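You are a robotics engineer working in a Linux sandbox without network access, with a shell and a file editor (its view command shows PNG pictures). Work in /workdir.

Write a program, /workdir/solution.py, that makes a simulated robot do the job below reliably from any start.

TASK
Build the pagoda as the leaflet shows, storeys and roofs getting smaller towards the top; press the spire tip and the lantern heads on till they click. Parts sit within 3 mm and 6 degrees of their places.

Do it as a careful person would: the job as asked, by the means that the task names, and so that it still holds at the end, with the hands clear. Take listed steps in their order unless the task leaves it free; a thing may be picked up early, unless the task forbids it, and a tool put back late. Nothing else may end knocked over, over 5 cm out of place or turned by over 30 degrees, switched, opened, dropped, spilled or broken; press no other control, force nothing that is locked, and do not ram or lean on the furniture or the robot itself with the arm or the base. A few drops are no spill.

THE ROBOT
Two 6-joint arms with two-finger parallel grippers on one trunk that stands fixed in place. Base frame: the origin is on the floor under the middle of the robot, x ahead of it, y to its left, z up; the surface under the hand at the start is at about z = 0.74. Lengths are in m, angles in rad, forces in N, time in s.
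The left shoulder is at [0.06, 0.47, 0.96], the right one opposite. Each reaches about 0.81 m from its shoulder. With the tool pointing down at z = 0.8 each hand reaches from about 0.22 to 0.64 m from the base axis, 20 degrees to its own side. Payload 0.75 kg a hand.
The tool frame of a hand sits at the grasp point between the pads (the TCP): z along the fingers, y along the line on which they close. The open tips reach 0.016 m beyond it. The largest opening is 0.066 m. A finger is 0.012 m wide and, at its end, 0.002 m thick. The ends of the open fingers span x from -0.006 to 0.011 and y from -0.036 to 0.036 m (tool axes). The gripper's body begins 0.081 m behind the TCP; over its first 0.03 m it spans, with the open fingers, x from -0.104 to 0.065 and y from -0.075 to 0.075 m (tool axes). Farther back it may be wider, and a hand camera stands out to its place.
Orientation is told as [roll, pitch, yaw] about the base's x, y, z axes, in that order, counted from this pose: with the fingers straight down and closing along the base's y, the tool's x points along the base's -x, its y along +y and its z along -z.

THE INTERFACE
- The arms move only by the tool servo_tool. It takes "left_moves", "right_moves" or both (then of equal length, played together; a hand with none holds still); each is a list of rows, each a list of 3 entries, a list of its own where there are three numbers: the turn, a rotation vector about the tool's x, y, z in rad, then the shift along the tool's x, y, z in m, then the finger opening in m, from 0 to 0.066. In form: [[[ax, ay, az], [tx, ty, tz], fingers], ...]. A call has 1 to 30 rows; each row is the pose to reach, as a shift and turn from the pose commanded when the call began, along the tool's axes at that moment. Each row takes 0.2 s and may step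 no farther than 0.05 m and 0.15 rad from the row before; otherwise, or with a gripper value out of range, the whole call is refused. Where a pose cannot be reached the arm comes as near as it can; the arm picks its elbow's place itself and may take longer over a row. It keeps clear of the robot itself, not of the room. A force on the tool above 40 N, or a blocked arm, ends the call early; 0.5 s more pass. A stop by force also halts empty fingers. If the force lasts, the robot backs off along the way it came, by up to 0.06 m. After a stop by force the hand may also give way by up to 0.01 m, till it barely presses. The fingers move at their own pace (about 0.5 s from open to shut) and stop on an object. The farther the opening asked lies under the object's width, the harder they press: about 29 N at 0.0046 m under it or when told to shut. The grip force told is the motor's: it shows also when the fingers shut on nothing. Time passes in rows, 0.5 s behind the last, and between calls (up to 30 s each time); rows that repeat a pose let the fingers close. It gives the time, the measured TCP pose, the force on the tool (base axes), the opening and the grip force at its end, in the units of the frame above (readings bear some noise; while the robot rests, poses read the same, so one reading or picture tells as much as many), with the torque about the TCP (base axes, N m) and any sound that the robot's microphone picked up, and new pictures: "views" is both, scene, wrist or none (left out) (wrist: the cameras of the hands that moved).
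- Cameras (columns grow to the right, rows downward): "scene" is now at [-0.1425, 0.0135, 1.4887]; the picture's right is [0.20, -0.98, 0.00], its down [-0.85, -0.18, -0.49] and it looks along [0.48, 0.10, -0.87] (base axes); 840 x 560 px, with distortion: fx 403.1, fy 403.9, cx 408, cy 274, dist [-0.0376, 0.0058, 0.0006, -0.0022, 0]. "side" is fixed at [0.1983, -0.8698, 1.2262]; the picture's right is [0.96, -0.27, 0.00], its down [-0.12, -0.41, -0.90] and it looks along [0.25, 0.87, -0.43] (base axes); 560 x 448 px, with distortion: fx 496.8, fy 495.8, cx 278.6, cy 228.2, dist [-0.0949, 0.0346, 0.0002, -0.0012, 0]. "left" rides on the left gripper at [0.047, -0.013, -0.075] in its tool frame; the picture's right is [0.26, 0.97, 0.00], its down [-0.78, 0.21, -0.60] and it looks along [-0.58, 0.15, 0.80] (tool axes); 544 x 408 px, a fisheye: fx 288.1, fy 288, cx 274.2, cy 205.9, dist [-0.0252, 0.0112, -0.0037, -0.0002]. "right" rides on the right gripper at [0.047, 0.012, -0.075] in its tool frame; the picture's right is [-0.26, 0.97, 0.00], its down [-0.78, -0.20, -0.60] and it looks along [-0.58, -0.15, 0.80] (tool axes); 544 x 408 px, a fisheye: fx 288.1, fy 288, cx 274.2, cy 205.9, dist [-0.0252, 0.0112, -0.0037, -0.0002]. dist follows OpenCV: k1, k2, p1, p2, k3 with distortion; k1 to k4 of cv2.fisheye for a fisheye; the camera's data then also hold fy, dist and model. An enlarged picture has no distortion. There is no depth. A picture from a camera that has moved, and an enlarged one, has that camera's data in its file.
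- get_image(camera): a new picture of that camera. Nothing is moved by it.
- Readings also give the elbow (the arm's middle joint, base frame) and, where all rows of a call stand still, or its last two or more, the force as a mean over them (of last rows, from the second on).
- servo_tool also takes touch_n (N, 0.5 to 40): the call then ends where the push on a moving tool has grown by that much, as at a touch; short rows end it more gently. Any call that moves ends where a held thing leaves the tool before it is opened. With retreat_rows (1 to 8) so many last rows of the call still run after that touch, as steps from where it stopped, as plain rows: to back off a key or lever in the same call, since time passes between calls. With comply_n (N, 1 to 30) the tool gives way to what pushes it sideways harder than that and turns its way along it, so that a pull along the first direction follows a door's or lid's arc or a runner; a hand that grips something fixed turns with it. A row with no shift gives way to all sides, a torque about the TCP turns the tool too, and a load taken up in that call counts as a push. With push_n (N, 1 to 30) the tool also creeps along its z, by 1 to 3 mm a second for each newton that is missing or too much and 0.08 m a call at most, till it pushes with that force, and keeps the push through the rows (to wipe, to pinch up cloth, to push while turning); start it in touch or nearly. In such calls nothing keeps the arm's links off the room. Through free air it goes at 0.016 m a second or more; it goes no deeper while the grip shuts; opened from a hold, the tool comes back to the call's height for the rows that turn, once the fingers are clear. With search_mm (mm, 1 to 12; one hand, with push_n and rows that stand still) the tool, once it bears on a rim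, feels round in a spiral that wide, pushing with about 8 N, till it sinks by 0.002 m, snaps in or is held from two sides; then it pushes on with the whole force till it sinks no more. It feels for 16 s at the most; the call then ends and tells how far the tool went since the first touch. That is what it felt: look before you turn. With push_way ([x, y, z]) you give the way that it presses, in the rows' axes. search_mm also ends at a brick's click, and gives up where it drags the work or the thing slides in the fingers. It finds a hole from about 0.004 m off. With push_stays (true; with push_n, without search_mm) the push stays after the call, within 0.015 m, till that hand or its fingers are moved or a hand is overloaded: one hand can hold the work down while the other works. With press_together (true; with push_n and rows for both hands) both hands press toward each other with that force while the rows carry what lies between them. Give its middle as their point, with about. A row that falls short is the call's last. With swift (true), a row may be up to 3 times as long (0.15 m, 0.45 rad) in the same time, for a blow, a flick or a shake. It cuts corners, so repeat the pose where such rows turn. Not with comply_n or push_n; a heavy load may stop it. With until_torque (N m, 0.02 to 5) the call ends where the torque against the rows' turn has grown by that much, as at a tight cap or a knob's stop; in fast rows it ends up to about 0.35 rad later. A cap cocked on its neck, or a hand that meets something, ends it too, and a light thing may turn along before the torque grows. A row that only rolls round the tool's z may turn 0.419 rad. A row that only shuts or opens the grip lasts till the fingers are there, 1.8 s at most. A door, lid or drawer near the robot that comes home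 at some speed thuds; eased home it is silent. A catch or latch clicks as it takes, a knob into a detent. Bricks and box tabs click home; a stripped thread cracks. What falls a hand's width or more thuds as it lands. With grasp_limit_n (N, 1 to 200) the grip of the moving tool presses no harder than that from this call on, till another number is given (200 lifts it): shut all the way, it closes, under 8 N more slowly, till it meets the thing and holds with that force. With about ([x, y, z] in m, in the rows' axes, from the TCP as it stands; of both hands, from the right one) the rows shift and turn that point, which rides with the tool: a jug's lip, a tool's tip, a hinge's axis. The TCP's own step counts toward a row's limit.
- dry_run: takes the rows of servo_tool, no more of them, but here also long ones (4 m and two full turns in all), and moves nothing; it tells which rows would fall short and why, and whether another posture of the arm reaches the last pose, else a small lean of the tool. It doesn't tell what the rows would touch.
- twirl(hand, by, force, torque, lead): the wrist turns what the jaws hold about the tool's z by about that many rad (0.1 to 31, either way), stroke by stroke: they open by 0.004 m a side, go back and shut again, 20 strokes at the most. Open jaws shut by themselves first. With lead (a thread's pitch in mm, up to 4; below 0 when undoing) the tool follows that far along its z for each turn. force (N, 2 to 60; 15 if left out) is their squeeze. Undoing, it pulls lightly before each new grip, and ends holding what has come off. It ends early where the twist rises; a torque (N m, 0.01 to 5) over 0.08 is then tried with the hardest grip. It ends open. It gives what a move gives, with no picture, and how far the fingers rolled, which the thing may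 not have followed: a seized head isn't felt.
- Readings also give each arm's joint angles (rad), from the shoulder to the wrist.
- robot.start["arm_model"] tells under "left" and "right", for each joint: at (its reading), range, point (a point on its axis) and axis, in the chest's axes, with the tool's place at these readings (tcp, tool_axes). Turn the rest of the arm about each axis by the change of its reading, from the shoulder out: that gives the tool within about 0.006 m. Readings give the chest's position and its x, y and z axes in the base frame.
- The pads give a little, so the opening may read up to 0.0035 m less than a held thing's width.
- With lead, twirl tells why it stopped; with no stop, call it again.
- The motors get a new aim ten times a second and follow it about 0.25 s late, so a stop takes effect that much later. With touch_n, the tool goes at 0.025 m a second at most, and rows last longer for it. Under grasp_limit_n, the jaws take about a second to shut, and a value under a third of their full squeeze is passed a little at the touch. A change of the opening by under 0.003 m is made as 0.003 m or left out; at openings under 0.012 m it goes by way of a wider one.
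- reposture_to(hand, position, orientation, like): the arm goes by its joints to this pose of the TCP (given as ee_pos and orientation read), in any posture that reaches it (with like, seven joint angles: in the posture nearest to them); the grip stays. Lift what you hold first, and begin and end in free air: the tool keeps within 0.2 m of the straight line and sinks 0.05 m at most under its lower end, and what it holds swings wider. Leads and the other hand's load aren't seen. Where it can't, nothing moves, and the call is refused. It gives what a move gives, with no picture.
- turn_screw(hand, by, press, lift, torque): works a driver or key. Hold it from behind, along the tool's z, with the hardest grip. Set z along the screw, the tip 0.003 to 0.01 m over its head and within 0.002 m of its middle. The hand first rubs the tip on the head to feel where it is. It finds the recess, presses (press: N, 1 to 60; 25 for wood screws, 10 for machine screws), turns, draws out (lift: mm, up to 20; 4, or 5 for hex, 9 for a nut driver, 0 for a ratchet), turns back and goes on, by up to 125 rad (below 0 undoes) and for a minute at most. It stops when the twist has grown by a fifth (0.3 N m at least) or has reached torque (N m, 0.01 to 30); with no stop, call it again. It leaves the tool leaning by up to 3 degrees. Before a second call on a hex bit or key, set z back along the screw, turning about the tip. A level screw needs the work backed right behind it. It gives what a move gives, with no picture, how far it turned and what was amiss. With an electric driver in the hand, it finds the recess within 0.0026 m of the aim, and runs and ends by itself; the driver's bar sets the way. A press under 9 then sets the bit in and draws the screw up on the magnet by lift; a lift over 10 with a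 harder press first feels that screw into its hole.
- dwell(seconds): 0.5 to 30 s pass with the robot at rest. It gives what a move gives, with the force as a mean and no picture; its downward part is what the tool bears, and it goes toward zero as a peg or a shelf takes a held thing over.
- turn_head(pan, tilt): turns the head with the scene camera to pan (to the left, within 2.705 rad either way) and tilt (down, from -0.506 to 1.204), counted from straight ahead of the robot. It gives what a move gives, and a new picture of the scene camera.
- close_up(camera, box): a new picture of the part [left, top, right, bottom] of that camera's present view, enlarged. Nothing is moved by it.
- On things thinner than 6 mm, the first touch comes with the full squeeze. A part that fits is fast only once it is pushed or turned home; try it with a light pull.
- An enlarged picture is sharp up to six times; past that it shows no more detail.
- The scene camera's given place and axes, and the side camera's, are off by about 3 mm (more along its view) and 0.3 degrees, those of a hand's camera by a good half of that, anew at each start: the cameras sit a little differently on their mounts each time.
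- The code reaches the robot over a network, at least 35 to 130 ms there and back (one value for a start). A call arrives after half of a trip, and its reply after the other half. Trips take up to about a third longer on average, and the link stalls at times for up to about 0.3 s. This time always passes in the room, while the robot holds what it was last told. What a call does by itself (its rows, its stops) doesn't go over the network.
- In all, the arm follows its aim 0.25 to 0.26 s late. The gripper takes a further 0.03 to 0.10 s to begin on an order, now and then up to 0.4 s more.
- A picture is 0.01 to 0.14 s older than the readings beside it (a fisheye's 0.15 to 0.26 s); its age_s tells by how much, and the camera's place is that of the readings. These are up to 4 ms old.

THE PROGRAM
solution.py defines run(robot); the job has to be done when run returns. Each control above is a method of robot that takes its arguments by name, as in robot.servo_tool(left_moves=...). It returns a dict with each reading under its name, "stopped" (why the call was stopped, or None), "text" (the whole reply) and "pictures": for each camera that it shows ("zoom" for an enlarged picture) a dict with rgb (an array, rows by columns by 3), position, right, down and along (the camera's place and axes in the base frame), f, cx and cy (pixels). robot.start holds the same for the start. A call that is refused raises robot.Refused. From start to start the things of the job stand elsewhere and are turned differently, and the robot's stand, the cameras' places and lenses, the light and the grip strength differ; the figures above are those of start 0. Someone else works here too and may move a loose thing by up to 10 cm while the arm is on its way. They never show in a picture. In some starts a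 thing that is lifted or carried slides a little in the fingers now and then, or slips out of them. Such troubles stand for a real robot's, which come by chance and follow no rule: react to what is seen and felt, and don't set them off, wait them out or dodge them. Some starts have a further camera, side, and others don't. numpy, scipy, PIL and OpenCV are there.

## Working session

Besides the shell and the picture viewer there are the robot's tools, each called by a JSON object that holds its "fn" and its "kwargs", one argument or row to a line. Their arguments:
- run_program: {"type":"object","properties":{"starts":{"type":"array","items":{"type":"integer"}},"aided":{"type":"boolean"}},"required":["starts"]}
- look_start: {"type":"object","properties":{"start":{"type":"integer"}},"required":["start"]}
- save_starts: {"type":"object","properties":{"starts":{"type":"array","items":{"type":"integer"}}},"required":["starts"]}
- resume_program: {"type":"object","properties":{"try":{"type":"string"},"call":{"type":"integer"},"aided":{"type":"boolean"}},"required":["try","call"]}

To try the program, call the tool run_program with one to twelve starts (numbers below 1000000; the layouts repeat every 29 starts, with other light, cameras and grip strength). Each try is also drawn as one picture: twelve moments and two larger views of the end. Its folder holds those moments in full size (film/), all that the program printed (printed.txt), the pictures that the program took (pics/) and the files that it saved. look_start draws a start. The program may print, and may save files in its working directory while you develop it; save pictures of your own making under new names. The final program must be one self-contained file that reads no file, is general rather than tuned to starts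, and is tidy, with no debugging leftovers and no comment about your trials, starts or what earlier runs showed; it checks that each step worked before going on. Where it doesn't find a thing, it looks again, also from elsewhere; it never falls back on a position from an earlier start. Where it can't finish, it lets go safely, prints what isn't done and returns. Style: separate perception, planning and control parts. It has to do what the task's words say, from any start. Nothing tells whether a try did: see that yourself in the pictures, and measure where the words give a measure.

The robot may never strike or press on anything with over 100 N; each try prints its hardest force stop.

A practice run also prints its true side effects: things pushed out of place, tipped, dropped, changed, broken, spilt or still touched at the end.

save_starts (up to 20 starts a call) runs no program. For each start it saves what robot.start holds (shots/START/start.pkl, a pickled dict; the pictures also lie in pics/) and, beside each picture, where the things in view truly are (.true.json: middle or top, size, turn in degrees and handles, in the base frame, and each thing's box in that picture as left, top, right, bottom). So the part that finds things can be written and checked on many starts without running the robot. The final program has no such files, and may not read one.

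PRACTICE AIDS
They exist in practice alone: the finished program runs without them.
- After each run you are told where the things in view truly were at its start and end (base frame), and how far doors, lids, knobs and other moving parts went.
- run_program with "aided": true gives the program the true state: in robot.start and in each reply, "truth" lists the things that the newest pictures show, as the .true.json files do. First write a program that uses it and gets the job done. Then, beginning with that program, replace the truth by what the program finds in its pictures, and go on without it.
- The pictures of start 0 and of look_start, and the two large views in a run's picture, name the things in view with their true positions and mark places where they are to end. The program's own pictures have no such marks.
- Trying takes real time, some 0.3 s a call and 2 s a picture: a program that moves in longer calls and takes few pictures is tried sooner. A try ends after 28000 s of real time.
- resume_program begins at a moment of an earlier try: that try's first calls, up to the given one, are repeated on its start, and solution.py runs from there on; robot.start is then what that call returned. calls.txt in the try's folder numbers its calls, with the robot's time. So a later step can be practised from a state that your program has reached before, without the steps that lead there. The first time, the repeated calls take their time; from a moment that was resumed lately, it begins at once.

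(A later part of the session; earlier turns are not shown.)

```bash
cd /workdir; cat src/s0_geometry.py src/s1_models.py
```

```text
"""Builds the model pagoda with two arms, guided by the head camera and the hand cameras.

The file has six parts: geometry, models of the kit and the robot, perception, planning, control, the job.
Lengths are in metres, except in the models, which are drawn in millimetres.
"""
import contextlib
import itertools
from dataclasses import dataclass, field

import cv2
import numpy as np
from scipy.spatial import ConvexHull
from scipy.spatial.transform import Rotation

# ======================================================================================================
# Geometry
# ======================================================================================================

MM = 1e-3
DEG = np.pi / 180
UP = np.array([0.0, 0.0, 1.0])
SIDES = ("left", "right")
SHOULDER = {"left": np.array([0.06, 0.47, 0.96]), "right": np.array([0.06, -0.47, 0.96])}
UPPER_ARM, FOREARM, HAND, CRANK = 0.30594, 0.3, 0.1997, 0.1974
JOINT_LOW = np.array([-3.05, -1.815, 0.035, -3.05, -1.83, -3.05])
JOINT_HIGH = np.array([3.05, 1.222, 3.107, 3.05, 2.2, 3.05])
TOOL_DOWN = np.diag([-1.0, 1.0, -1.0, 1.0])
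norm = np.linalg.norm


def shift(x=0.0, y=0.0, z=0.0):
    pose = np.eye(4)
    pose[:3, 3] = x, y, z
    return pose


def spin(axis, angle):
    """Rotation about axis 0, 1 or 2; an array of angles gives an array of poses."""
    pose = np.zeros(np.shape(angle) + (4, 4)) + np.eye(4)
    i, j = (axis + 1) % 3, (axis + 2) % 3
    pose[..., i, i] = pose[..., j, j] = np.cos(angle)
    pose[..., j, i], pose[..., i, j] = np.sin(angle), -np.sin(angle)
    return pose


def invert(pose):
    return np.linalg.inv(pose)


def apply(pose, points):
    return points @ np.swapaxes(pose[..., :3, :3], -1, -2) + pose[..., None, :3, 3]


def spot(pose, point):
    return pose[..., :3, :3] @ point + pose[..., :3, 3]


def twist(step):
    """The pose for a shift and a rotation vector."""
    pose = shift(*step[:3])
    pose[:3, :3] = cv2.Rodrigues(np.array(step[3:], float))[0]
    return pose


def untwist(pose):
    return np.r_[pose[:3, 3], Rotation.from_matrix(pose[:3, :3]).as_rotvec()]


def adjoint(pose):
    """Carries small steps from the axes of a pose to the axes it is given in."""
    carry = np.zeros((6, 6))
    carry[:3, :3] = carry[3:, 3:] = pose[:3, :3]
    carry[:3, 3:] = np.cross(pose[:3, 3], pose[:3, :3], axisb=0, axisc=0)
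    return carry


def spread(x, y, z, roll, pitch, yaw):
    """Covariance of a pose from standard deviations in millimetres and degrees."""
    return np.diag(np.r_[np.array([x, y, z]) * MM, np.array([roll, pitch, yaw]) * DEG] ** 2)


def links(side, q):
    """The frames behind the six joints, and the tool's."""
    waist = shift(*SHOULDER[side]) @ spin(2, q[..., 0])
    upper = waist @ spin(1, q[..., 1] + CRANK)
    elbow = upper @ shift(z=UPPER_ARM) @ spin(1, q[..., 2] - CRANK)
    roll = elbow @ spin(2, q[..., 3])
    pitch = roll @ shift(z=FOREARM) @ spin(1, q[..., 4])
    wrist = pitch @ spin(2, q[..., 5])
    return waist, upper, elbow, roll, pitch, wrist, wrist @ shift(z=HAND)


def forward(side, q):
    return links(side, q)[-1]


def inverse(side, tool):
    """Joint angles for tool poses, with elbow up and wrist bent forwards; the arm stretches if it must."""
    wrist = tool[..., :3, 3] - HAND * tool[..., :3, 2] - SHOULDER[side]
    cosine = ((wrist ** 2).sum(-1) - UPPER_ARM ** 2 - FOREARM ** 2) / (2 * UPPER_ARM * FOREARM)
    bend = np.arccos(np.clip(cosine, -1, 1))
    waist = np.arctan2(wrist[..., 1], wrist[..., 0])
    lean = (np.arctan2(norm(wrist[..., :2], axis=-1), wrist[..., 2])
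            - np.arctan2(FOREARM * np.sin(bend), UPPER_ARM + FOREARM * np.cos(bend)))
    rest = spin(1, -lean - bend) @ spin(2, -waist) @ tool
    return np.stack([waist, lean - CRANK, bend + CRANK, np.arctan2(rest[..., 1, 2], rest[..., 0, 2]),
                     np.arccos(np.clip(rest[..., 2, 2], -1, 1)),
                     np.arctan2(rest[..., 2, 1], -rest[..., 2, 0])], -1)


def arm_jacobian(side, q, point=None):
    """Motion of a point on the tool (the TCP if none is given) per joint, in the base's axes."""
    *frames, tool = links(side, q)
    axes = np.array([frame[:3, k] for frame, k in zip(frames, (2, 1, 1, 2, 1, 2))])
    levers = (tool[:3, 3] if point is None else point) - np.array([frame[:3, 3] for frame in frames])
    return np.hstack([np.cross(axes, levers), axes]).T


# ======================================================================================================
# Models of the kit and the robot (drawn in millimetres)
# ======================================================================================================

def rectangle(width, depth, z, y=0.0, x=0.0):
    return np.array([[x + a * width / 2, y + b * depth / 2, z] for a, b in ((-1, -1), (1, -1), (1, 1), (-1, 1))])


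class Shape:
    """A rigid thing: samples of its edges, cones that give outlines, and convex solids that fill it."""

    def __init__(self):
        self.points, self.tangents, self.corners = np.zeros((3, 0, 3))
        self.cones, self.solids, self.pieces = [], [], []

    def _add(self, points, tangents):
        self.points = np.vstack([self.points, points * MM])
        self.tangents = np.vstack([self.tangents, np.broadcast_to(tangents, points.shape)])

    def line(self, a, b, count=None):
        a, b = np.array(a, float), np.array(b, float)
        count = count or int(np.clip(1.3 * np.sqrt(norm(b - a)), 2, 24))
        share = 0.05 + 0.9 * (np.arange(count)[:, None] + 0.5) / count
        self._add(a + share * (b - a), (b - a) / norm(b - a))

    def loop(self, corners):
        for a, b in zip(corners, np.roll(corners, -1, 0)):
            self.line(a, b)

    def circle(self, radius, z, x=0.0, y=0.0):
        angle = np.linspace(0, 2 * np.pi, int(10 + 2 * radius), endpoint=False)
        cos, sin = np.cos(angle), np.sin(angle)
        self._add(np.c_[x + radius * cos, y + radius * sin, z + 0 * cos], np.c_[-sin, cos, 0 * cos])
        return self

    def solid(self, *corners):
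        corners = np.vstack(corners) * MM
        self.solids.append(np.unique(ConvexHull(corners).equations.round(7), axis=0))
        self.pieces.append(corners)
        self.corners = np.vstack(self.pieces)
        return self

    def block(self, low, high):
        self.loop(low)
        self.loop(high)
        for a, b in zip(low, high):
            self.line(a, b)
        return self.solid(low, high)

    def lathe(self, *profile, rims=None, x=0.0, y=0.0):
        """A turned body from (radius, height) pairs; rims lists the pairs that are sharp edges."""
        angle = np.arange(16) * np.pi / 8
        for index, (radius, z) in enumerate(profile):
            if rims is None or index in rims:
                self.circle(radius, z, x, y)
        for low, high in zip(profile, profile[1:]):
            self.cones.append(np.r_[low, high, x, y] * MM)
            self.solid(*[np.c_[x + 0.99 * r * np.cos(angle), y + 0.99 * r * np.sin(angle), z + 0 * angle]
                         for r, z in (low, high)])
        return self

    def peg(self, z, y=0.0):
        low, neck, top = (rectangle(w, w, z + h, y) for w, h in ((23.7, 0), (23.7, 7.5), (21.3, 10)))
        self.block(low, neck).loop(top)
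        return self.solid(neck, top)

    @property
    def centre(self):
        return (self.corners.min(0) + self.corners.max(0)) / 2

    @property
    def radius(self):
        return norm(self.corners - self.centre, axis=1).max()

    def outline(self, eye):
        """Edge samples and their directions, with the outlines of round faces as seen from the eye."""
        points, tangents = [self.points], [self.tangents]
        for r0, z0, r1, z1, x, y in self.cones:
            cosine = (r0 + (r1 - r0) / (z1 - z0) * (eye[2] - z0)) / (norm(eye[:2] - [x, y]) + 1e-9)
            count = int(2 + (z1 - z0) / 0.004)
            share = (np.arange(count)[:, None] + 0.5) / count
            for sign in (-1, 1) if abs(cosine) < 1 else ():
                angle = np.arctan2(eye[1] - y, eye[0] - x) + sign * np.arccos(cosine)
                a, b = (np.array([x + r * np.cos(angle), y + r * np.sin(angle), z]) for r, z in ((r0, z0), (r1, z1)))
                points.append(a + share * (b - a))
                tangents.append(np.tile((b - a) / norm(b - a), (count, 1)))
        return np.vstack(points), np.vstack(tangents)

    def hides(self, eye, points, grow=-0.1 * MM):
        """Which points lie behind this shape, seen from the eye."""
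        hidden = np.zeros(len(points), bool)
        for planes in self.solids:
            near = planes[:, :3] @ eye + planes[:, 3] - grow
            far = points @ planes[:, :3].T + planes[:, 3] - grow
            crossing = near / (near - far + 1e-12)
            enter = np.where(near > 0, np.where(far > 0, 2, crossing), 0).max(1)
            leave = np.where((near <= 0) & (far > 0), crossing, 1).min(1)
            hidden |= enter < leave
        return hidden

    def distance(self, points):
        """A lower bound on the distance of points from this shape; below zero inside it."""
        return np.min([(points @ planes[:, :3].T + planes[:, 3]).max(-1) for planes in self.solids], 0)


def base_shape():
    shape = Shape().block(rectangle(166, 176, 4), rectangle(166, 176, 14))
    shape.solid(rectangle(170, 180, 0), rectangle(170, 180, 4)).loop(rectangle(170, 180, 4))
    shape.block(rectangle(84, 84, 14, 25), rectangle(84, 84, 30, 25)).peg(30, 25)
    shape.loop(rectangle(32.8, 24.8, 14, -30.5))
    for x in (-62, 62):
        shape.circle(6.2, 14, x, -68)
    return shape


def stairs_shape():
    shape = Shape()
    shape.loop(rectangle(32, 24, 0))
    for sign in (-1, 1):
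        top = np.array([[16, -12, 21], [16, 12, 31], [12, 12, 31], [12, -12, 21]]) * [sign, 1, 1]
        shape.solid(top, top * [1, 1, 0]).loop(top)
        for corner in top[:2]:
            shape.line(corner, corner * [1, 1, 0])
    for step in range(4):
        y, z = 6 * step - 12, 14 + 4 * step
        shape.line([-12, y, z], [12, y, z])
        shape.line([-12, y + 6, z], [12, y + 6, z])
        shape.solid(*[rectangle(24, 12 - y, height, (12 + y) / 2) for height in (0, z)])
    return shape


def storey_shape(width):
    shape = Shape().block(rectangle(width, width, 0), rectangle(width, width, 24))
    for z in (0, 24):
        shape.loop(rectangle(24.7, 24.7, z))
    for quarter in spin(2, np.arange(4) * np.pi / 2):
        for a, b in ((0.19, 0.43), (-0.19, -0.43)):
            window = [[x * width, -width / 2, z] for x, z in ((a, 3.3), (b, 3.3), (b, 19.3), (a, 19.3))]
            for corner, following in zip(window, np.roll(window, -1, 0)):
                shape.line(spot(quarter, corner), spot(quarter, following), 3)
    return shape


def roof_shape(width, top):
    shape, along = Shape(), np.linspace(-1, 1, 11)
    eave = np.c_[along * width / 2, np.full(11, -width / 2), 12 + 4.2 * abs(along) ** 3]
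    for edge in apply(spin(2, np.arange(4) * np.pi / 2), eave):
        for a, b in zip(edge, edge[1:]):
            shape.line(a, b, 2)
    shape.solid(rectangle(width - 1, width - 1, 8), rectangle(width - 1, width - 1, 11.5), rectangle(23, 23, 21.5))
    shape.solid(rectangle(23.7, 23.7, 0), rectangle(23.7, 23.7, 8))
    if top:
        shape.lathe((11.9, 22), (11.9, 38)).circle(4.3, 38)
        return shape
    return shape.peg(22)


def tray_shape(length, width, holders=()):
    shape = Shape().solid(rectangle(length, width, 0), rectangle(length, width, 6))
    for inset, z in ((0, 0), (0, 9.6), (7, 9.6), (7, 6)):
        shape.loop(rectangle(length - inset, width - inset, z))
    for sign in (-1, 1):
        shape.solid(*[rectangle(length, 3.5, z, y=sign * (width - 3.5) / 2) for z in (6, 9.6)])
        shape.solid(*[rectangle(3.5, width, z, x=sign * (length - 3.5) / 2) for z in (6, 9.6)])
    for x, y, radius, bore, top in holders:
        shape.lathe((radius, 6), (radius, top), x=x, y=y).circle(bore, top, x, y)
    return shape


def leaflet_shape():
    shape = Shape()
    face = np.array([[x, y, z] for x, z, side in ((-74, 3, 1), (74, 260, -1)) for y in (-210 * side, 210 * side)])
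    shape.loop(face)
    return shape.solid(face, face * [1, 1, 0])


def finger_point(sign, opening, x, z, outward=0.0):
    return [x, sign * (opening / MM / 2 - 0.16 + 0.096 * (16 - z) + outward), z]


def hand_shape(opening):
    """The gripper in the tool's axes. Only the fingers have edges: they calibrate the hand camera."""
    shape = Shape()
    for sign in (-1, 1):
        toe, heel, back, front, toe_out, heel_out, back_out, front_out, eye, eye_back, eye_front = (
            finger_point(sign, opening, *where) for where in (
                (9.1, 15.5), (-0.8, 15.5), (-24, -50), (20, -40), (9.1, 15.5, 1.6), (-0.8, 15.5, 1.6),
                (-24, -50, 22), (20, -40, 20.7), (2.55, -3.6), (-15.8, -55), (13.1, -42)))
        for a, b in ((toe, heel), (heel, back), (toe, front), (toe_out, front_out), (eye, eye_back),
                     (eye, eye_front)):
            shape.line(a, b)
        shape.solid(toe, heel, back, front, toe_out, heel_out, back_out, front_out)
        shape.solid(*[finger_point(sign, opening, x, z, outward) for outward in (0, 22) for x, z in (
            (20, -41), (29, -50), (30, -58), (22, -82), (-18, -82), (-26, -55))])
    shape.solid(rectangle(60, 150, -82), rectangle(70, 150, -115))
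    shape.solid(rectangle(50, 46, -83, x=-80), rectangle(90, 46, -150, x=-60))
    return shape.solid(rectangle(60, 50, -115), rectangle(60, 50, -220))


def hand_probes(opening):
    """Balls (x, y, z, radius) that cover the gripper, with a safety margin that grows away from the tips."""
    balls = []
    for sign, z in itertools.product((-1, 1), (15.5, 11, 6, 0, -8, -18, -30, -42, -55, -70)):
        rise = 15.5 - max(z, -50)
        for x in np.linspace(-0.8 - 0.355 * rise, 9.1 + 0.2 * rise + 7 * (z < -45), 3):
            balls += [finger_point(sign, opening, x, z, outward) + [0.05 * rise]
                      for outward in (0, min(1.6 + 0.35 * rise, 22))]
    balls += [[x, y, -98, 22] for x in (-17, 17) for y in (-60, -30, 0, 30, 60)]
    balls += [[53, y, -83, 19] for y in (-10, 10)] + [[-80, 0, -108, 36], [-55, 0, -128, 32]]
    balls += [[0, 0, z, 42] for z in (-135, -170, -205)]
    return np.array(balls) * MM


def grips(heights, depth, quarter=0):
    """Tool poses on a part: all leans about the closing line, camera to either side, at several heights."""
    return np.array([spin(2, quarter * np.pi / 2) @ shift(z=height * MM) @ spin(1, lean * DEG) @ TOOL_DOWN
                     @ shift(-3.6 * MM, 0, (depth - 15.5) * MM)
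                     for height in heights for lean in range(-165, 181, 15)])


def resting(shape, *attitudes):
    """Poses in which the shape lies on the plane z = 0, with its centre over the origin."""
    return [shift(*-spot(pose, shape.centre)[:2], -apply(pose, shape.corners)[:, 2].min()) @ pose
            for pose in attitudes]


@dataclass(eq=False)
class Kind:
    """A type of thing. Its first `usual` rests are those it is normally found in; it is pressed on at `knob`."""
    shape: Shape
    colours: tuple
    folds: int = 1
    width: float = 0.0
    grips: np.ndarray = None
    attitudes: tuple = (np.eye(4),)
    usual: int = 1
    wobble: float = 0.2
    knob: float = 0.0
    rests: list = field(init=False)
    turns: np.ndarray = field(init=False)

    def __post_init__(self):
        self.rests = resting(self.shape, *self.attitudes)
        self.turns = spin(2, np.arange(self.folds) * 2 * np.pi / self.folds)

    def looseness(self, rest, slide):
        """Covariance of a thing at rest whose place along the floor is known to so many millimetres."""
        carry = adjoint(invert(rest))
        return carry @ spread(slide, slide, 0.2 + 0.7 * self.wobble, self.wobble, self.wobble, 5) @ carry.T


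ROUND = 24
UPRIGHT, LYING, UPSIDE_DOWN = spin(1, np.array([0, 90, 180]) * DEG)
KINDS = {
    "base": Kind(base_shape(), ("grass", "stone")),
    "leaflet": Kind(leaflet_shape(), ("paper",)),
    "roof tray": Kind(tray_shape(340, 270), ("tray",), 2),
    "parts tray": Kind(tray_shape(320, 260, ((-115, -35, 12, 6.8, 15), (-115, 20, 12, 6.8, 15),
                                             (30, -90, 10, 4.9, 20))), ("tray",)),
    "stairs": Kind(stairs_shape(), ("stone",), 1, 0.032,
                   np.vstack([grips((19, 21), 3.5, 1), grips((19, 21), 3.5, 3)])),
    "post": Kind(Shape().lathe((6, 0), (6, 30)).lathe((3.5, 30), (3.5, 37.2), (2.5, 39), rims=(0, 2)),
                 ("stone",), ROUND, 0.012, np.vstack([grips((24,), 5), grips((23,), 2.5)]), (UPRIGHT, LYING)),
    "head": Kind(Shape().lathe((10.45, 0), (10.45, 12.2), rims=(0,)).circle(10.7, 5.1).circle(10.7, 9.6)
                 .lathe((12.4, 12.2), (2.95, 19), (1.95, 23)), ("stone", "gold"), ROUND, 0.0248,
                 grips((8, 10, 12), 5), (UPRIGHT, spin(1, 81 * DEG), spin(1, 133 * DEG)), knob=19),
    "spire": Kind(Shape().lathe((2.8, 0), (3.95, 1.8), (3.95, 60.2), (2.8, 62), rims=(0, 3)), ("gold",), ROUND,
                  0.0079, np.vstack([grips((28, 50), 6), grips((36,), 2.5)]), (UPRIGHT, LYING), wobble=1.5),
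    "ring": Kind(Shape().lathe((11.3, 0), (11.3, 12)).circle(4.33, 0).circle(4.33, 12).circle(11.3, 5).circle(11.3, 7),
                 ("gold",), ROUND, 0.0226, grips((6.3, 8, 9.5), 3.5), (UPRIGHT, LYING)),
    "tip": Kind(Shape().lathe((8.65, 0), (8.65, 13), (3.3, 20), (0.8, 26), rims=(0, 1, 3)).circle(4, 0),
                ("gold",), ROUND, 0.0173, grips((7.5,), 4), (LYING, UPRIGHT), 2, knob=20),
}
for level in range(5):
    KINDS[f"storey {level + 1}"] = Kind(storey_shape(56 - 5 * level), ("red",), 4, (56 - 5 * level) * MM,
                                        grips((13,), 6), (UPRIGHT, LYING, UPSIDE_DOWN))
    KINDS[f"roof {level + 1}"] = Kind(roof_shape(112 - 10 * level, level == 4), ("slate",), 4, 0.0237,
                                      grips((31.5,), 6) if level == 4 else grips((27.5, 29, 30.5), 3.5), wobble=2.5)
```

```bash
cd /workdir; cat src/s2_perception.py
```

```text
# ======================================================================================================
# Perception
# ======================================================================================================

TABLE = 0.74
# Hues as (log red/green, log green/blue) against the base's stone platform, with their tolerances.
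HUES = {"stone": (0, -0.01, 0.07, 0.06), "grass": (-0.11, 0.29, 0.07, 0.09), "tray": (0.04, 0.10, 0.06, 0.05),
        "slate": (-0.04, -0.10, 0.08, 0.09), "red": (1.0, 0.55, 0.28, 0.35), "gold": (0.18, 0.8, 0.17, 0.3),
        "paper": (0, -0.05, 0.08, 0.08), "wood": (0.175, 0.172, 0.06, 0.06)}


def given_pose(picture):
    u, _, v = np.linalg.svd(np.stack([picture["right"], picture["down"], picture["along"]], 1))
    pose = shift(*picture["position"])
    pose[:3, :3] = u @ v
    return pose


def mosaic(tiles):
    """Joins enlarged pictures of one camera into one picture."""
    f = np.mean([tile["f"] for tile in tiles])
    starts = np.array([[-tile["cx"], -tile["cy"]] for tile in tiles]) * [[f / tile["f"]] for tile in tiles]
    ends = starts + [np.array(tile["rgb"].shape[1::-1]) * f / tile["f"] for tile in tiles]
    origin, size = starts.min(0), tuple(int(n) for n in ends.max(0) - starts.min(0))
    total, weight = np.zeros(size[::-1] + (3,), np.float32), np.zeros(size[::-1], np.float32)
    for tile, start in zip(tiles, starts):
        warp = np.c_[np.eye(2) * f / tile["f"], start - origin]
        fade = np.outer(*[np.minimum(np.arange(n), np.arange(n)[::-1]) for n in tile["rgb"].shape[:2]])
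        total += cv2.warpAffine((tile["rgb"] * fade[..., None]).astype(np.float32), warp, size)
        weight += cv2.warpAffine(fade.astype(np.float32), warp, size)
    return dict(tiles[0], rgb=total / (weight[..., None] + 1e-3), f=f, fy=f, cx=-origin[0], cy=-origin[1])


def lookup(image, pixels):
    pixels = pixels.astype(np.float32)
    return cv2.remap(image, pixels[..., 0], pixels[..., 1], cv2.INTER_LINEAR, borderMode=cv2.BORDER_REPLICATE)


class View:
    """A picture with its lens. All poses that meet a view are given in its camera's axes."""

    def __init__(self, camera, picture):
        self.camera, self.rgb = camera, picture["rgb"].astype(np.float32)
        self.focal = np.array([picture["f"], picture.get("fy", picture["f"])])
        self.middle = np.array([picture["cx"], picture["cy"]])
        self.dist, self.fisheye = picture.get("dist"), picture.get("model") == "fisheye"
        self.size = np.array(self.rgb.shape[1::-1])
        self.image = cv2.GaussianBlur(np.sqrt(self.rgb + 10), (0, 0), 0.7)
        self._grain = {}

    def pixels(self, points):
        flat, depth, k = points[..., :2], np.maximum(points[..., 2:], 1e-4), self.dist
        if self.fisheye:
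            off = norm(flat, axis=-1, keepdims=True) + 1e-12
            angle = np.arctan2(off, depth)
            flat = flat / off * angle * np.polyval([k[3], k[2], k[1], k[0], 1], angle ** 2)
        else:
            flat = flat / depth
            if k is not None:
                r2, skew = (flat ** 2).sum(-1, keepdims=True), np.array([k[3], k[2]])
                flat = flat * (np.polyval([k[4], k[1], k[0], 1], r2) + 2 * (flat @ skew)[..., None]) + r2 * skew
        return self.middle + self.focal * flat

    def shows(self, points, border=5):
        pixels = self.pixels(points)
        return ((pixels > border) & (pixels < self.size - border)).all(-1) & (
            points[..., 2] > 0.55 * norm(points, axis=-1))

    def grain(self, blur):
        """Edge direction as a doubled angle, scaled by how distinct the edge is, and blurred."""
        level = int(np.clip(round(np.log2(blur + 1e-9)), 0, 4))
        if not self._grain:
            gx, gy = cv2.Sobel(self.image, -1, 1, 0) / 8, cv2.Sobel(self.image, -1, 0, 1) / 8
            xx, yy, xy = ((a * b) @ np.ones(3, np.float32) for a, b in ((gx, gx), (gy, gy), (gx, gy)))
            self._grain[0] = np.dstack([xx - yy, 2 * xy]) / (xx + yy + 0.15 ** 2)[..., None]
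        if level not in self._grain:
            self._grain[level] = cv2.GaussianBlur(self._grain[0], (0, 0), 0.7 * 2 ** level)
        return self._grain[level]

    def hues(self):
        return -np.diff(np.log(cv2.GaussianBlur(self.rgb, (0, 0), 1.0) + 4), axis=2)


class Outline:
    """The visible edge samples of a shape at a pose: their pixels, normals, and motion per step of the pose."""

    def __init__(self, view, shape, pose, screens):
        eye = invert(pose)[:3, 3]
        points, tangents = shape.outline(eye)
        keep = ~shape.hides(eye, points)
        self.total = keep.sum()
        keep &= view.shows(apply(pose, points))
        for other, other_pose, grow in screens:
            there = invert(other_pose) @ pose
            keep[keep] = ~other.hides(spot(there, eye), apply(there, points[keep]), grow)
        seen = apply(pose, points)
        keep &= norm(np.cross(seen, tangents @ pose[:3, :3].T), axis=1) > 0.15 * norm(seen, axis=1)
        self.points, seen = points[keep], seen[keep]
        self.pixels = view.pixels(seen)
        slide = np.stack([view.pixels(seen + pose[:3, k] * 1e-5) - self.pixels for k in range(3)], -1) / 1e-5
        self.motion = np.concatenate([slide, np.cross(self.points[:, None], slide)], -1)
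        along = np.einsum("nij,nj->ni", slide, tangents[keep])
        self.normals = along[:, ::-1] * [-1, 1] / norm(along, axis=1, keepdims=True)
        self.scale = view.focal[0] / norm(seen, axis=1)

    def __len__(self):
        return len(self.points)

    def support(self, view, pixels, blur):
        """How well edges of the picture run through these places of the samples, from -1 to 1."""
        x, y = self.normals.T
        return (lookup(view.grain(blur), pixels) * np.c_[x * x - y * y, 2 * x * y].astype(np.float32)).sum(-1)

    def nearby_edges(self, view, reach):
        """Offsets along the normals and strengths of the four strongest edges near each sample."""
        steps = np.arange(-reach - 1.5, reach + 1.6, 0.5)
        across = self.pixels[:, None] + steps[:, None] * self.normals[:, None]
        sideways = self.normals[:, None, ::-1] * [-1, 1]
        profile = sum(lookup(view.image, across + k * sideways) for k in (-2, -1, 0, 1, 2)) / 5
        slope = norm(profile[:, 4:] - profile[:, :-4], axis=2) / 2
        before, here, after = slope[:, :-2], slope[:, 1:-1], slope[:, 2:]
        strength = np.where((here > before) & (here >= after), here, 0)
        offset = steps[3:-3] + 0.25 * (before - after) / np.minimum(before - 2 * here + after, -1e-6)
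        best = np.argsort(-strength, 1)[:, :4]
        return np.take_along_axis(offset, best, 1), np.take_along_axis(strength, best, 1)


@dataclass
class Match:
    pose: np.ndarray
    information: np.ndarray
    support: float
    visible: float
    count: int
    surprise: float


def guesses(view, shape, pose, cov, screens, keep, count=1500):
    """The most promising poses near a pose, each with its support and its accuracy in pixels."""
    outline = Outline(view, shape, pose, screens)
    if len(outline) < 10:
        return []
    draws = np.random.default_rng(0).standard_normal((count, 6)) * np.linspace(0, 1, count)[:, None] ** 0.15
    steps = 1.3 * draws @ np.linalg.cholesky(cov + 1e-14 * np.eye(6)).T
    moved = (steps @ outline.motion.reshape(-1, 6).T).reshape(count, -1, 2)
    across = (moved * outline.normals).sum(-1)
    blur = max(1.0, 0.13 * across.std())
    scores = outline.support(view, outline.pixels + moved, blur).mean(1) - 0.002 * (draws ** 2).sum(1)
    found = []
    while len(found) < keep and scores.max() > -1:
        best = scores.argmax()
        found.append((scores[best], pose @ twist(steps[best]), blur))
        scores[((across - across[best]) ** 2).mean(1) < (2 * blur) ** 2] = -1
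    return found


def refine(view, shape, pose, prior, cov, screens, blur):
    """Pulls the shape's edges onto those of the picture, from coarse to fine."""
    stiffness = np.linalg.inv(cov + 1e-14 * np.eye(6))
    for width in (2 * blur + 1, 1.2 * blur + 0.5, 0.6 * blur + 0.5, 0.2 * blur + 0.7, 0.7):
        outline = Outline(view, shape, pose, screens)
        if len(outline) < 10:
            return None
        width = np.maximum(width, 0.1 * MM * outline.scale)
        offset, strength = outline.nearby_edges(view, np.ceil(2.5 * width.max()))
        slope = np.einsum("ni,nij->nj", outline.normals, outline.motion)
        error, step = untwist(invert(prior) @ pose), np.zeros(6)
        for _ in range(4):
            miss = offset - (slope @ step)[:, None]
            belief = strength ** 2 / (strength ** 2 + 0.06) * np.exp(-(miss / width[:, None]) ** 2 / 2)
            weight = belief / (belief.sum(1, keepdims=True) + 0.15) / (2 * width[:, None]) ** 2
            information = slope.T @ (slope * weight.sum(1, keepdims=True))
            step += np.linalg.solve(information + stiffness,
                                    slope.T @ (weight * miss).sum(1) - stiffness @ (error + step))
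        pose = pose @ twist(step)
    support = outline.support(view, (outline.pixels + outline.motion @ step)[None], 1).mean()
    return Match(pose, information, support, len(outline) / outline.total, len(outline),
                 (error + step) @ stiffness @ (error + step))


def best_match(view, shape, prior, cov, screens, tries=4):
    matches = [refine(view, shape, pose, prior, cov, screens, blur)
               for _, pose, blur in guesses(view, shape, prior, cov, screens, tries)]
    return max(filter(None, matches), key=lambda match: match.support - 0.004 * match.surprise, default=None)


class Belief:
    """A Kalman filter over a tree of poses: arms, cameras and things, each given relative to its parent.

    The six states of an arm are the errors of its joint readings; all other nodes have a small step as state.
    """

    def __init__(self):
        self.parent, self.local, self.slot = {}, {}, {}
        self.readings, self.offsets = {}, {}
        self.cov = np.zeros((0, 0))

    def put(self, name, parent, local, cov):
        """Sets a node anew, independent of all others."""
        if name not in self.slot:
            self.slot[name] = slice(len(self.cov), len(self.cov) + 6)
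            self.cov = np.pad(self.cov, (0, 6))
        self.parent[name], self.local[name], slot = parent, local, self.slot[name]
        self.cov[slot], self.cov[:, slot] = 0, 0
        self.cov[slot, slot] = cov

    def read_joints(self, side, q):
        self.readings[side] = q
        self.local[f"{side} arm"] = forward(side, q + self.offsets.setdefault(side, np.zeros(6)))

    def pose(self, name):
        return np.eye(4) if name is None else self.pose(self.parent[name]) @ self.local[name]

    def _jacobian(self, name):
        if name is None:
            return np.zeros((6, len(self.cov)))
        jacobian = adjoint(invert(self.local[name])) @ self._jacobian(self.parent[name])
        jacobian[:, self.slot[name]] = np.eye(6)
        if name.endswith(" arm"):
            side = name.split()[0]
            jacobian[:, self.slot[name]] = np.kron(np.eye(2), self.local[name][:3, :3].T) @ arm_jacobian(
                side, self.readings[side] + self.offsets[side])
        return jacobian

    def relative(self, origin, name):
        """The pose of one node in the axes of another, and how it depends on the states."""
        pose = invert(self.pose(origin)) @ self.pose(name)
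        return pose, self._jacobian(name) - adjoint(invert(pose)) @ self._jacobian(origin)

    def uncertainty(self, origin, name):
        jacobian = self.relative(origin, name)[1]
        return jacobian @ self.cov @ jacobian.T

    def loosen(self, name, cov):
        self.cov[self.slot[name], self.slot[name]] += cov

    def fade(self, name, share, cov):
        """Lets a node return towards the identity, and its covariance towards cov."""
        self.local[name] = twist(share * untwist(self.local[name]))
        self.cov[self.slot[name]] *= share
        self.cov[:, self.slot[name]] *= share
        self.loosen(name, (1 - share ** 2) * cov)

    def attach(self, name, parent):
        """Hands a node over to another parent without moving it."""
        self.local[name], jacobian = self.relative(parent, name)
        self.parent[name] = parent
        self.cov[self.slot[name]] = jacobian @ self.cov
        self.cov[:, self.slot[name]] = self.cov @ jacobian.T

    def absorb(self, jacobian, prior_cov, step, information):
        """Takes in a look at one relative pose, which moved it by step and added that information."""
        gain = self.cov @ jacobian.T @ np.linalg.inv(prior_cov)
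        learnt = prior_cov - np.linalg.inv(np.linalg.inv(prior_cov) + information)
        self.cov -= gain @ learnt @ gain.T
        self.cov = (self.cov + self.cov.T) / 2
        change = gain @ step
        for name, slot in self.slot.items():
            if name.endswith(" arm"):
                side = name.split()[0]
                self.offsets[side] += change[slot]
                self.read_joints(side, self.readings[side])
            else:
                self.local[name] = self.local[name] @ twist(change[slot])

    def constrain(self, origin, name, pose, cov):
        """Takes in that a node is at this pose relative to another, within cov."""
        now, jacobian = self.relative(origin, name)
        prior_cov = jacobian @ self.cov @ jacobian.T + 1e-12 * np.eye(6)
        step = prior_cov @ np.linalg.solve(prior_cov + cov, untwist(invert(now) @ pose))
        self.absorb(jacobian, prior_cov, step, np.linalg.inv(cov))


def likeness(hues, colours, leeway):
    """For each pixel, how much it looks like one of these materials."""
    return np.max([np.exp(-(((hues - HUES[name][:2]) / HUES[name][2:] / leeway) ** 2).sum(-1) / 2)
                   for name in colours], 0)
```

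```bash
cd /workdir; cat src/s3_world.py
```

```text
FIXTURES = ("leaflet", "roof tray", "parts tray")
# Things are searched for in this order, each group among what the groups before it leave unexplained.
SEARCH_ORDER = (("base",), ("leaflet",), ("roof tray", "parts tray"), tuple(f"roof {n}" for n in range(1, 6)),
                tuple(f"storey {n}" for n in range(1, 6)), ("spire", "ring 1", "ring 2", "ring 3", "tip"),
                ("stairs", "head 1", "head 2", "post 1", "post 2"))
WORK_AREA = np.array([[0.15, -0.8], [1.0, 1.1]])
JOINT_ERROR = np.diag((np.array([0.7, 0.7, 0.9, 1.5, 2.0, 4.5]) * DEG) ** 2)
TOOL_ERROR = spread(1.2, 1.2, 1.2, 0.3, 0.3, 0.3)
PINCH, FINGERTIPS = np.array([[3.6, 0, 11], [3.6, 0, 15.5]]) * MM
FOREARM_SHAPE = Shape().solid(rectangle(90, 90, -30), rectangle(90, 90, 330))


def kind_of(name):
    return KINDS.get(name) or KINDS[name.rsplit(" ", 1)[0]]


class World:
    """What is known of the arms, the cameras and the things on the table, and how pictures change it."""

    def __init__(self, cameras):
        self.belief = Belief()
        self.things, self.table = set(), WORK_AREA
        self.opening, self.hands, self.last_seen_from = {}, {}, {}
        self.belief.put("scene", None, np.eye(4), spread(3, 3, 4, 0.3, 0.3, 0.3))
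        for side, (tool, camera) in cameras.items():
            self.belief.put(f"{side} arm", None, tool, JOINT_ERROR)
            self.belief.put(f"{side} hand", f"{side} arm", np.eye(4), TOOL_ERROR)
            self.belief.put(side, f"{side} hand", invert(tool) @ camera, spread(1.2, 1.2, 2, 0.15, 0.15, 0.15))
            self.last_seen_from[side] = tool
        self.pose = self.belief.pose

    def read_arm(self, side, q, opening):
        self.belief.read_joints(side, q)
        if abs(opening - self.opening.get(side, -1)) > 0.2 * MM:
            self.opening[side], self.hands[side] = opening, hand_shape(opening)

    def joints(self, side):
        return inverse(side, self.pose(f"{side} hand"))

    def age_arms(self):
        """What is known of a hand's error holds only near the posture it was learnt in."""
        for side in SIDES:
            tool = forward(side, self.belief.readings[side])
            way = untwist(invert(self.last_seen_from[side]) @ tool)
            distance = norm(way[:3]) + 0.1 * norm(way[3:])
            if distance > 0.3 * MM:
                self.belief.fade(f"{side} hand", np.exp(-(distance / 0.25) ** 2 / 2 - 0.003), TOOL_ERROR)
                self.last_seen_from[side] = tool

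    def held(self, side):
        return next((name for name in self.things if self.belief.parent[name] == f"{side} hand"), None)

    def mounted(self, name):
        return name in self.things and self.belief.parent[name] == "base"

    def grasp(self, side, name, grip):
        """The fingers have closed on a part: it is now between their middles and square to them."""
        hand = f"{side} hand"
        self.belief.attach(name, hand)
        off = untwist(invert(grip @ shift(*PINCH)) @ invert(self.belief.local[name]) @ shift(*PINCH))
        centred = invert(grip @ shift(*PINCH) @ twist(off * [1, 0, 1, 0, 1, 0]) @ shift(*-PINCH))
        self.belief.loosen(name, self.in_hand(name, 0.3, 3, 0.3, 3, 1, 3))
        self.belief.constrain(hand, name, centred, self.in_hand(name, 30, 0.25, 30, 0.7, 30, 0.5))

    def in_hand(self, name, *deviations):
        """Covariance of a held part from deviations in the tool's axes, about the fingertips."""
        carry = adjoint(invert(self.belief.local[name]) @ shift(*PINCH))
        return carry @ spread(*deviations) @ carry.T

    def on_floor(self, name, *deviations):
        """Covariance of a part from deviations in the base's axes."""
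        carry = adjoint(invert(self.pose(name)) @ shift(*self.pose(name)[:3, 3]))
        return carry @ spread(*deviations) @ carry.T

    def rest_on_floor(self, name):
        """A part that was let go has sunk into its nearest rest."""
        pose, kind = self.pose(name), kind_of(name)
        rest = max(kind.rests, key=lambda each: -abs(each[2, 2] - pose[2, 2]))
        if abs(rest[2, 2]) < 0.9:
            pose = pose @ spin(2, np.arctan2(-pose[2, 1], -pose[2, 0]))
        footing = pose @ invert(rest)
        height = self.floor(footing[None, :2, 3])[0]
        self.set_down(name, shift(*footing[:2, 3], height) @ spin(2, np.arctan2(footing[1, 0], footing[0, 0])), rest)

    def seat(self, name, support, seat):
        """A part that was let go has sunk into its seat."""
        self.belief.attach(name, "base")
        self.belief.local[name] = invert(self.pose("base")) @ self.pose(support) @ seat
        self.belief.loosen(name, spread(5, 5, 5, 5, 5, 5))
        self.belief.constrain(support, name, seat, spread(0.3, 0.3, 1.0, 0.4, 0.4, 1))
        self.belief.loosen("base", spread(0.3, 0.3, 0, 0, 0, 0.2))

    def relocate_base(self, view):
        """Searches for a base that was moved; what stands on it has gone along."""
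        carried = {name for name in self.things if self.mounted(name)}
        self.things -= carried | {"base"}
        self.detect(view, ["base"])
        self.things |= carried | {"base"}

    def floor(self, places):
        """Height of the table, a tray or the base at places (x, y)."""
        points = np.c_[places, np.zeros(len(places))]
        height = np.full(len(places), TABLE)
        for name, half, y, z in (("roof tray", (170, 135), 0, 6), ("parts tray", (160, 130), 0, 6),
                                 ("base", (83, 88), 0, 14), ("base", (42, 42), 25, 30)):
            if name in self.things:
                local = apply(invert(self.pose(name)), points + TABLE * UP)[:, :2] / MM - [0, y]
                height[(abs(local) < half).all(1)] = TABLE + z * MM
        return height

    def screens(self, view, point, radius, skip=()):
        """The shapes that may hide a ball given in the camera's axes, with their poses and margins."""
        to_camera = invert(self.pose(view.camera))
        found = [(kind_of(name).shape, to_camera @ self.pose(name), -0.8 * MM)
                 for name in sorted(self.things) if name not in skip]
        for side in SIDES:
            own = side == view.camera
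            found.append((self.hands[side], to_camera @ self.pose(f"{side} hand"), (0.5 if own else 2.5) * MM))
            found += [] if own else [(FOREARM_SHAPE, to_camera @ frame, 0.0)
                                     for frame in links(side, self.joints(side))[1:3]]
        near = []
        for shape, pose, grow in found:
            centre = spot(pose, shape.centre)
            along = np.clip(centre @ point / (point @ point), 0, 1)
            if norm(centre - along * point) < shape.radius + radius:
                near.append((shape, pose, grow))
        return near

    @contextlib.contextmanager
    def imagining(self, side, tool):
        """For a moment, believes the hand to be elsewhere."""
        real = self.belief.local[f"{side} arm"]
        self.belief.local[f"{side} arm"] = tool @ invert(self.belief.local[f"{side} hand"])
        yield
        self.belief.local[f"{side} arm"] = real

    def outline(self, view, name):
        shape, pose = kind_of(name).shape, invert(self.pose(view.camera)) @ self.pose(name)
        return Outline(view, shape, pose, self.screens(view, spot(pose, shape.centre), shape.radius, [name]))

    def calibrate(self, view):
        """Finds where a hand's camera sits, from the open fingers in its picture."""
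        side = view.camera
        pose, jacobian = self.belief.relative(side, f"{side} hand")
        cov = jacobian @ self.belief.cov @ jacobian.T + spread(0.15, 0.15, 0.15, 0.03, 0.03, 0.03)
        match = best_match(view, self.hands[side], pose, cov, [])
        if match and match.support > 0.25:
            self.belief.absorb(jacobian, cov, untwist(invert(pose) @ match.pose), match.information)

    def match(self, view, name, doubt=0.0):
        """Looks for a thing near where it is believed to be; doubt widens the search."""
        shape = kind_of(name).shape
        pose, jacobian = self.belief.relative(view.camera, name)
        cov = jacobian @ self.belief.cov @ jacobian.T + spread(0.12, 0.12, 0.12, 0.1, 0.1, 0.1) + doubt
        screens = self.screens(view, spot(pose, shape.centre), shape.radius, [name])
        return best_match(view, shape, pose, cov, screens), pose, jacobian, cov

    def observe(self, view, name, least=0.4, doubtful=False):
        """Updates the belief from one thing in a picture. Returns the match, or None if it isn't convincing.

        A doubtful thing may have been nudged or have slid in the fingers, so it is also looked for farther off.
        """
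        self.age_arms()
        match, pose, jacobian, cov = self.match(view, name)
        if doubtful:
            held = (self.belief.parent[name] or "").endswith("hand")
            doubt = self.in_hand(name, 3, 0.5, 3, 2, 8, 1) if held else self.on_floor(name, 4, 4, 0.3, 0.5, 0.5, 5)
            wider = self.match(view, name, doubt)
            if wider[0] and wider[0].support > max(least, match.support + 0.08 if match else 0):
                self.belief.loosen(name, doubt)
                match, pose, jacobian, cov = wider
        if match is None or match.support < least or match.surprise > 60:
            return None
        self.belief.absorb(jacobian, cov, untwist(invert(pose) @ match.pose), match.information)
        return match

    def update(self, view, doubtful=()):
        """Observes the things that a picture should show. Returns those it shows, and those plainly missing."""
        outlines = {name: self.outline(view, name) for name in sorted(self.things)}
        seen, missing = set(), set()
        for name, outline in sorted(outlines.items(), key=lambda entry: -len(entry[1])):
            if len(outline) >= 12 and self.observe(view, name, doubtful=name in doubtful):
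                seen.add(name)
            elif len(outline) >= 25 and len(outline) > 0.6 * outline.total:
                missing.add(name)
        return seen, missing

    def set_down(self, name, footing, rest):
        """Enters a thing that rests on the floor at footing, known only roughly along the floor."""
        self.belief.put(name, None, footing @ rest, kind_of(name).looseness(rest, 8))
        self.things.add(name)

    def floor_grid(self, view, step, height=0.0):
        """A grid of places over the table, where the picture shows them, and whether it does."""
        places = np.stack(np.meshgrid(*[np.arange(a, b, step) for a, b in self.table.T]), -1)
        points = np.c_[places.reshape(-1, 2), self.floor(places.reshape(-1, 2)) + height]
        seen = apply(invert(self.pose(view.camera)), points).reshape(*places.shape[:2], 3)
        return places, view.pixels(seen), view.shows(seen)

    def find_table(self, view):
        """The table is the largest patch of the colour that prevails in front of the robot."""
        places, pixels, shown = self.floor_grid(view, 0.005)
        hues, light = lookup(view.hues(), pixels), lookup(view.rgb, pixels).mean(-1)
        near = shown & (abs(places - [0.5, 0.15]) < [0.18, 0.55]).all(-1) & (light > 40)
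        samples = hues[near][::20]
        wood = samples[(norm(samples[:, None] - samples, axis=-1) < 0.09).sum(1).argmax()]
        alike = shown & (norm(hues - wood, axis=-1) < 0.16)
        alike &= light > 0.55 * np.median(light[alike])
        labels = cv2.connectedComponents(cv2.morphologyEx(alike.astype(np.uint8), cv2.MORPH_OPEN, np.ones((3, 3))))[1]
        top = labels == np.bincount(labels[labels > 0]).argmax()
        xs, ys = places[0, top.sum(0) > 0.1 * top.sum(0).max(), 0], places[top.sum(1) > 0.1 * top.sum(1).max(), 0, 1]
        self.table = np.array([[xs.min(), ys.min()], [xs.max(), ys.max()]])

    def colour_cast(self, view, hues, free):
        """How the hues of this picture differ from the nominal ones, judged by the bare table and trays."""
        places, pixels, shown = self.floor_grid(view, 0.01)
        shown &= lookup(free, pixels) > 0
        raised = self.floor(places[shown]) > TABLE
        casts = lookup(hues, pixels)[shown] - np.where(raised[:, None], HUES["tray"][:2], HUES["wood"][:2])
        casts = casts[::1 + len(casts) // 600]
        agreeing = norm(casts[:, None] - casts, axis=-1) < 0.07
        return casts[agreeing[agreeing.sum(1).argmax()]].mean(0) if len(casts) else np.zeros(2)

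    def seeds(self, view, kind, like, free, count):
        """Places on the floor where the picture has a patch of the kind's colour that nothing known explains."""
        radius = kind.shape.radius
        height = spot(kind.rests[0], kind.shape.centre)[2]
        places, pixels, shown = self.floor_grid(view, np.clip(radius / 5, 0.003, 0.02), height)
        if not shown.any():
            return []
        distance = np.median(norm(np.c_[places[shown], np.full(shown.sum(), TABLE)] - self.pose(view.camera)[:3, 3],
                                  axis=1))
        width = 0.4 * radius * view.focal[0] / distance
        shrink = max(1.0, width / 4)
        small = cv2.resize(np.dstack([like, free]), None, fx=1 / shrink, fy=1 / shrink, interpolation=cv2.INTER_AREA)
        near, around = (lookup(cv2.GaussianBlur(small, (0, 0), k * width / shrink), pixels / shrink) for k in (1, 3))
        score = shown * (near[..., 0] - (radius < 0.04) * near[..., 1] * around[..., 0] / (around[..., 1] + 0.01))
        places, score, found = places[score > 0.03], score[score > 0.03], []
        while len(score) and len(found) < count:
            found.append(places[score.argmax()])
            apart = norm(places - found[-1], axis=1) > 0.75 * radius
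            places, score = places[apart], score[apart]
        return found

    def candidates(self, view, kind, like, seeds, rests, draws):
        """Fits of a kind at its seeds, as (score, footing, rest)."""
        shape, to_camera, found = kind.shape, invert(self.pose(view.camera)), []
        core = shape.centre + 0.7 * (shape.outline(np.array([1.0, 0, 0]))[0] - shape.centre)
        for place in seeds:
            footing = shift(*place, self.floor(place[None])[0] if shape.radius < 0.1 else TABLE)
            screens = self.screens(view, spot(to_camera @ footing, shape.centre), 1.5 * shape.radius)
            tries = []
            for rest in rests:
                folds = kind.folds if abs(rest[2, 2]) > 0.99 else 1
                headings = 1 if kind is KINDS["leaflet"] else ROUND // folds
                cov = kind.looseness(rest, 0.24 * shape.radius / MM)
                for yaw in spin(2, np.arange(headings) * 2 * np.pi / ROUND):
                    tries += [(score, pose, blur, rest, cov) for score, pose, blur in
                              guesses(view, shape, to_camera @ footing @ yaw @ rest, cov, screens, 2, draws)]
            for _, pose, blur, rest, cov in sorted(tries, key=lambda entry: -entry[0])[:5]:
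                match = refine(view, shape, pose, pose, cov, screens, blur)
                if match and match.visible > 0.4:
                    colour = lookup(like, view.pixels(apply(match.pose, core))[None]).mean()
                    score = match.support * min(1.0, 0.3 + 2 * colour) * min(1.0, 0.4 + match.visible)
                    found.append((score, invert(to_camera) @ match.pose @ invert(rest), rest))
        return found

    def unexplained(self, view, names):
        """The pixels over the table that neither these things nor the hands fill."""
        mask = np.zeros(view.size[::-1], np.float32)

        def fill(points, value):
            points = points[view.shows(points, -view.size.max())]
            if len(points) > 2:
                cv2.fillConvexPoly(mask, cv2.convexHull(view.pixels(points).astype(np.int32)), value)

        places = self.floor_grid(view, 0.01)[0].reshape(-1, 2)
        fill(apply(invert(self.pose(view.camera)), np.c_[places, np.full(len(places), TABLE)]), 1)
        shapes = [(kind_of(name).shape, name) for name in names] + [(self.hands[s], f"{s} hand") for s in SIDES]
        for shape, node in shapes:
            for corners in shape.pieces:
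                fill(apply(self.belief.relative(view.camera, node)[0], corners), 0)
        return mask

    def overlaps(self, kind, pose):
        """Whether a thing at this pose would stand inside another."""
        core = apply(pose, kind.shape.centre + 0.7 * (kind.shape.corners - kind.shape.centre))
        core = np.vstack([core, core.mean(0)])
        for name in self.things:
            other = kind_of(name)
            if name.endswith("tray"):
                if "tray" in kind.colours and norm((self.pose(name) - pose)[:2, 3]) < 0.2:
                    return True
            elif other.shape.distance(apply(invert(self.pose(name)), core)).min() < -1.5 * MM:
                return True
        return False

    def detect_group(self, view, hues, missing, effort):
        """Enters the best fits for the missing things of one group; tells whether there was any."""
        free = self.unexplained(view, [name for name in self.things if not name.endswith("tray")
                                       and (name != "base" or effort < 2)])
        balanced, found, before = hues - self.colour_cast(view, hues, free).astype(np.float32), [], len(self.things)
        for kind in dict.fromkeys(map(kind_of, missing)):
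            like = likeness(balanced, kind.colours, 1.5 if effort else 1.0).astype(np.float32) * free
            rests = kind.rests if effort == 2 else kind.rests[:kind.usual]
            count = (3 if kind.shape.radius > 0.1 else 8 + len(missing)) * (2 if effort else 1)
            seeds = self.seeds(view, kind, like, free, count)
            found += [(*entry, kind) for entry in self.candidates(view, kind, like, seeds, rests,
                                                                  3000 if effort == 1 else 1000)]
        found.sort(key=lambda entry: -entry[0])
        least = 0.45 if effort else 0.6
        for score, footing, rest, kind in found:
            name = next((name for name in missing if kind_of(name) is kind and name not in self.things), None)
            if name and score > least and not self.overlaps(kind, footing @ rest):
                height = self.floor(footing[None, :2, 3])[0] if kind.shape.radius < 0.1 else TABLE
                yaw = np.arctan2(footing[1, 0], footing[0, 0])
                self.set_down(name, shift(*footing[:2, 3], height) @ spin(2, yaw), rest)
                self.observe(view, name, 0.2)
                least = max(least, 0.7 * score)
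        return len(self.things) > before

    def detect(self, view, wanted, efforts=(0, 1)):
        """Searches a picture for things. Effort 1 takes colours less strictly; effort 2 also tries all rests."""
        hues = view.hues()
        for effort, group in itertools.product(efforts, SEARCH_ORDER):
            while missing := [name for name in group if name in wanted and name not in self.things]:
                if not self.detect_group(view, hues, missing, effort):
                    break
```

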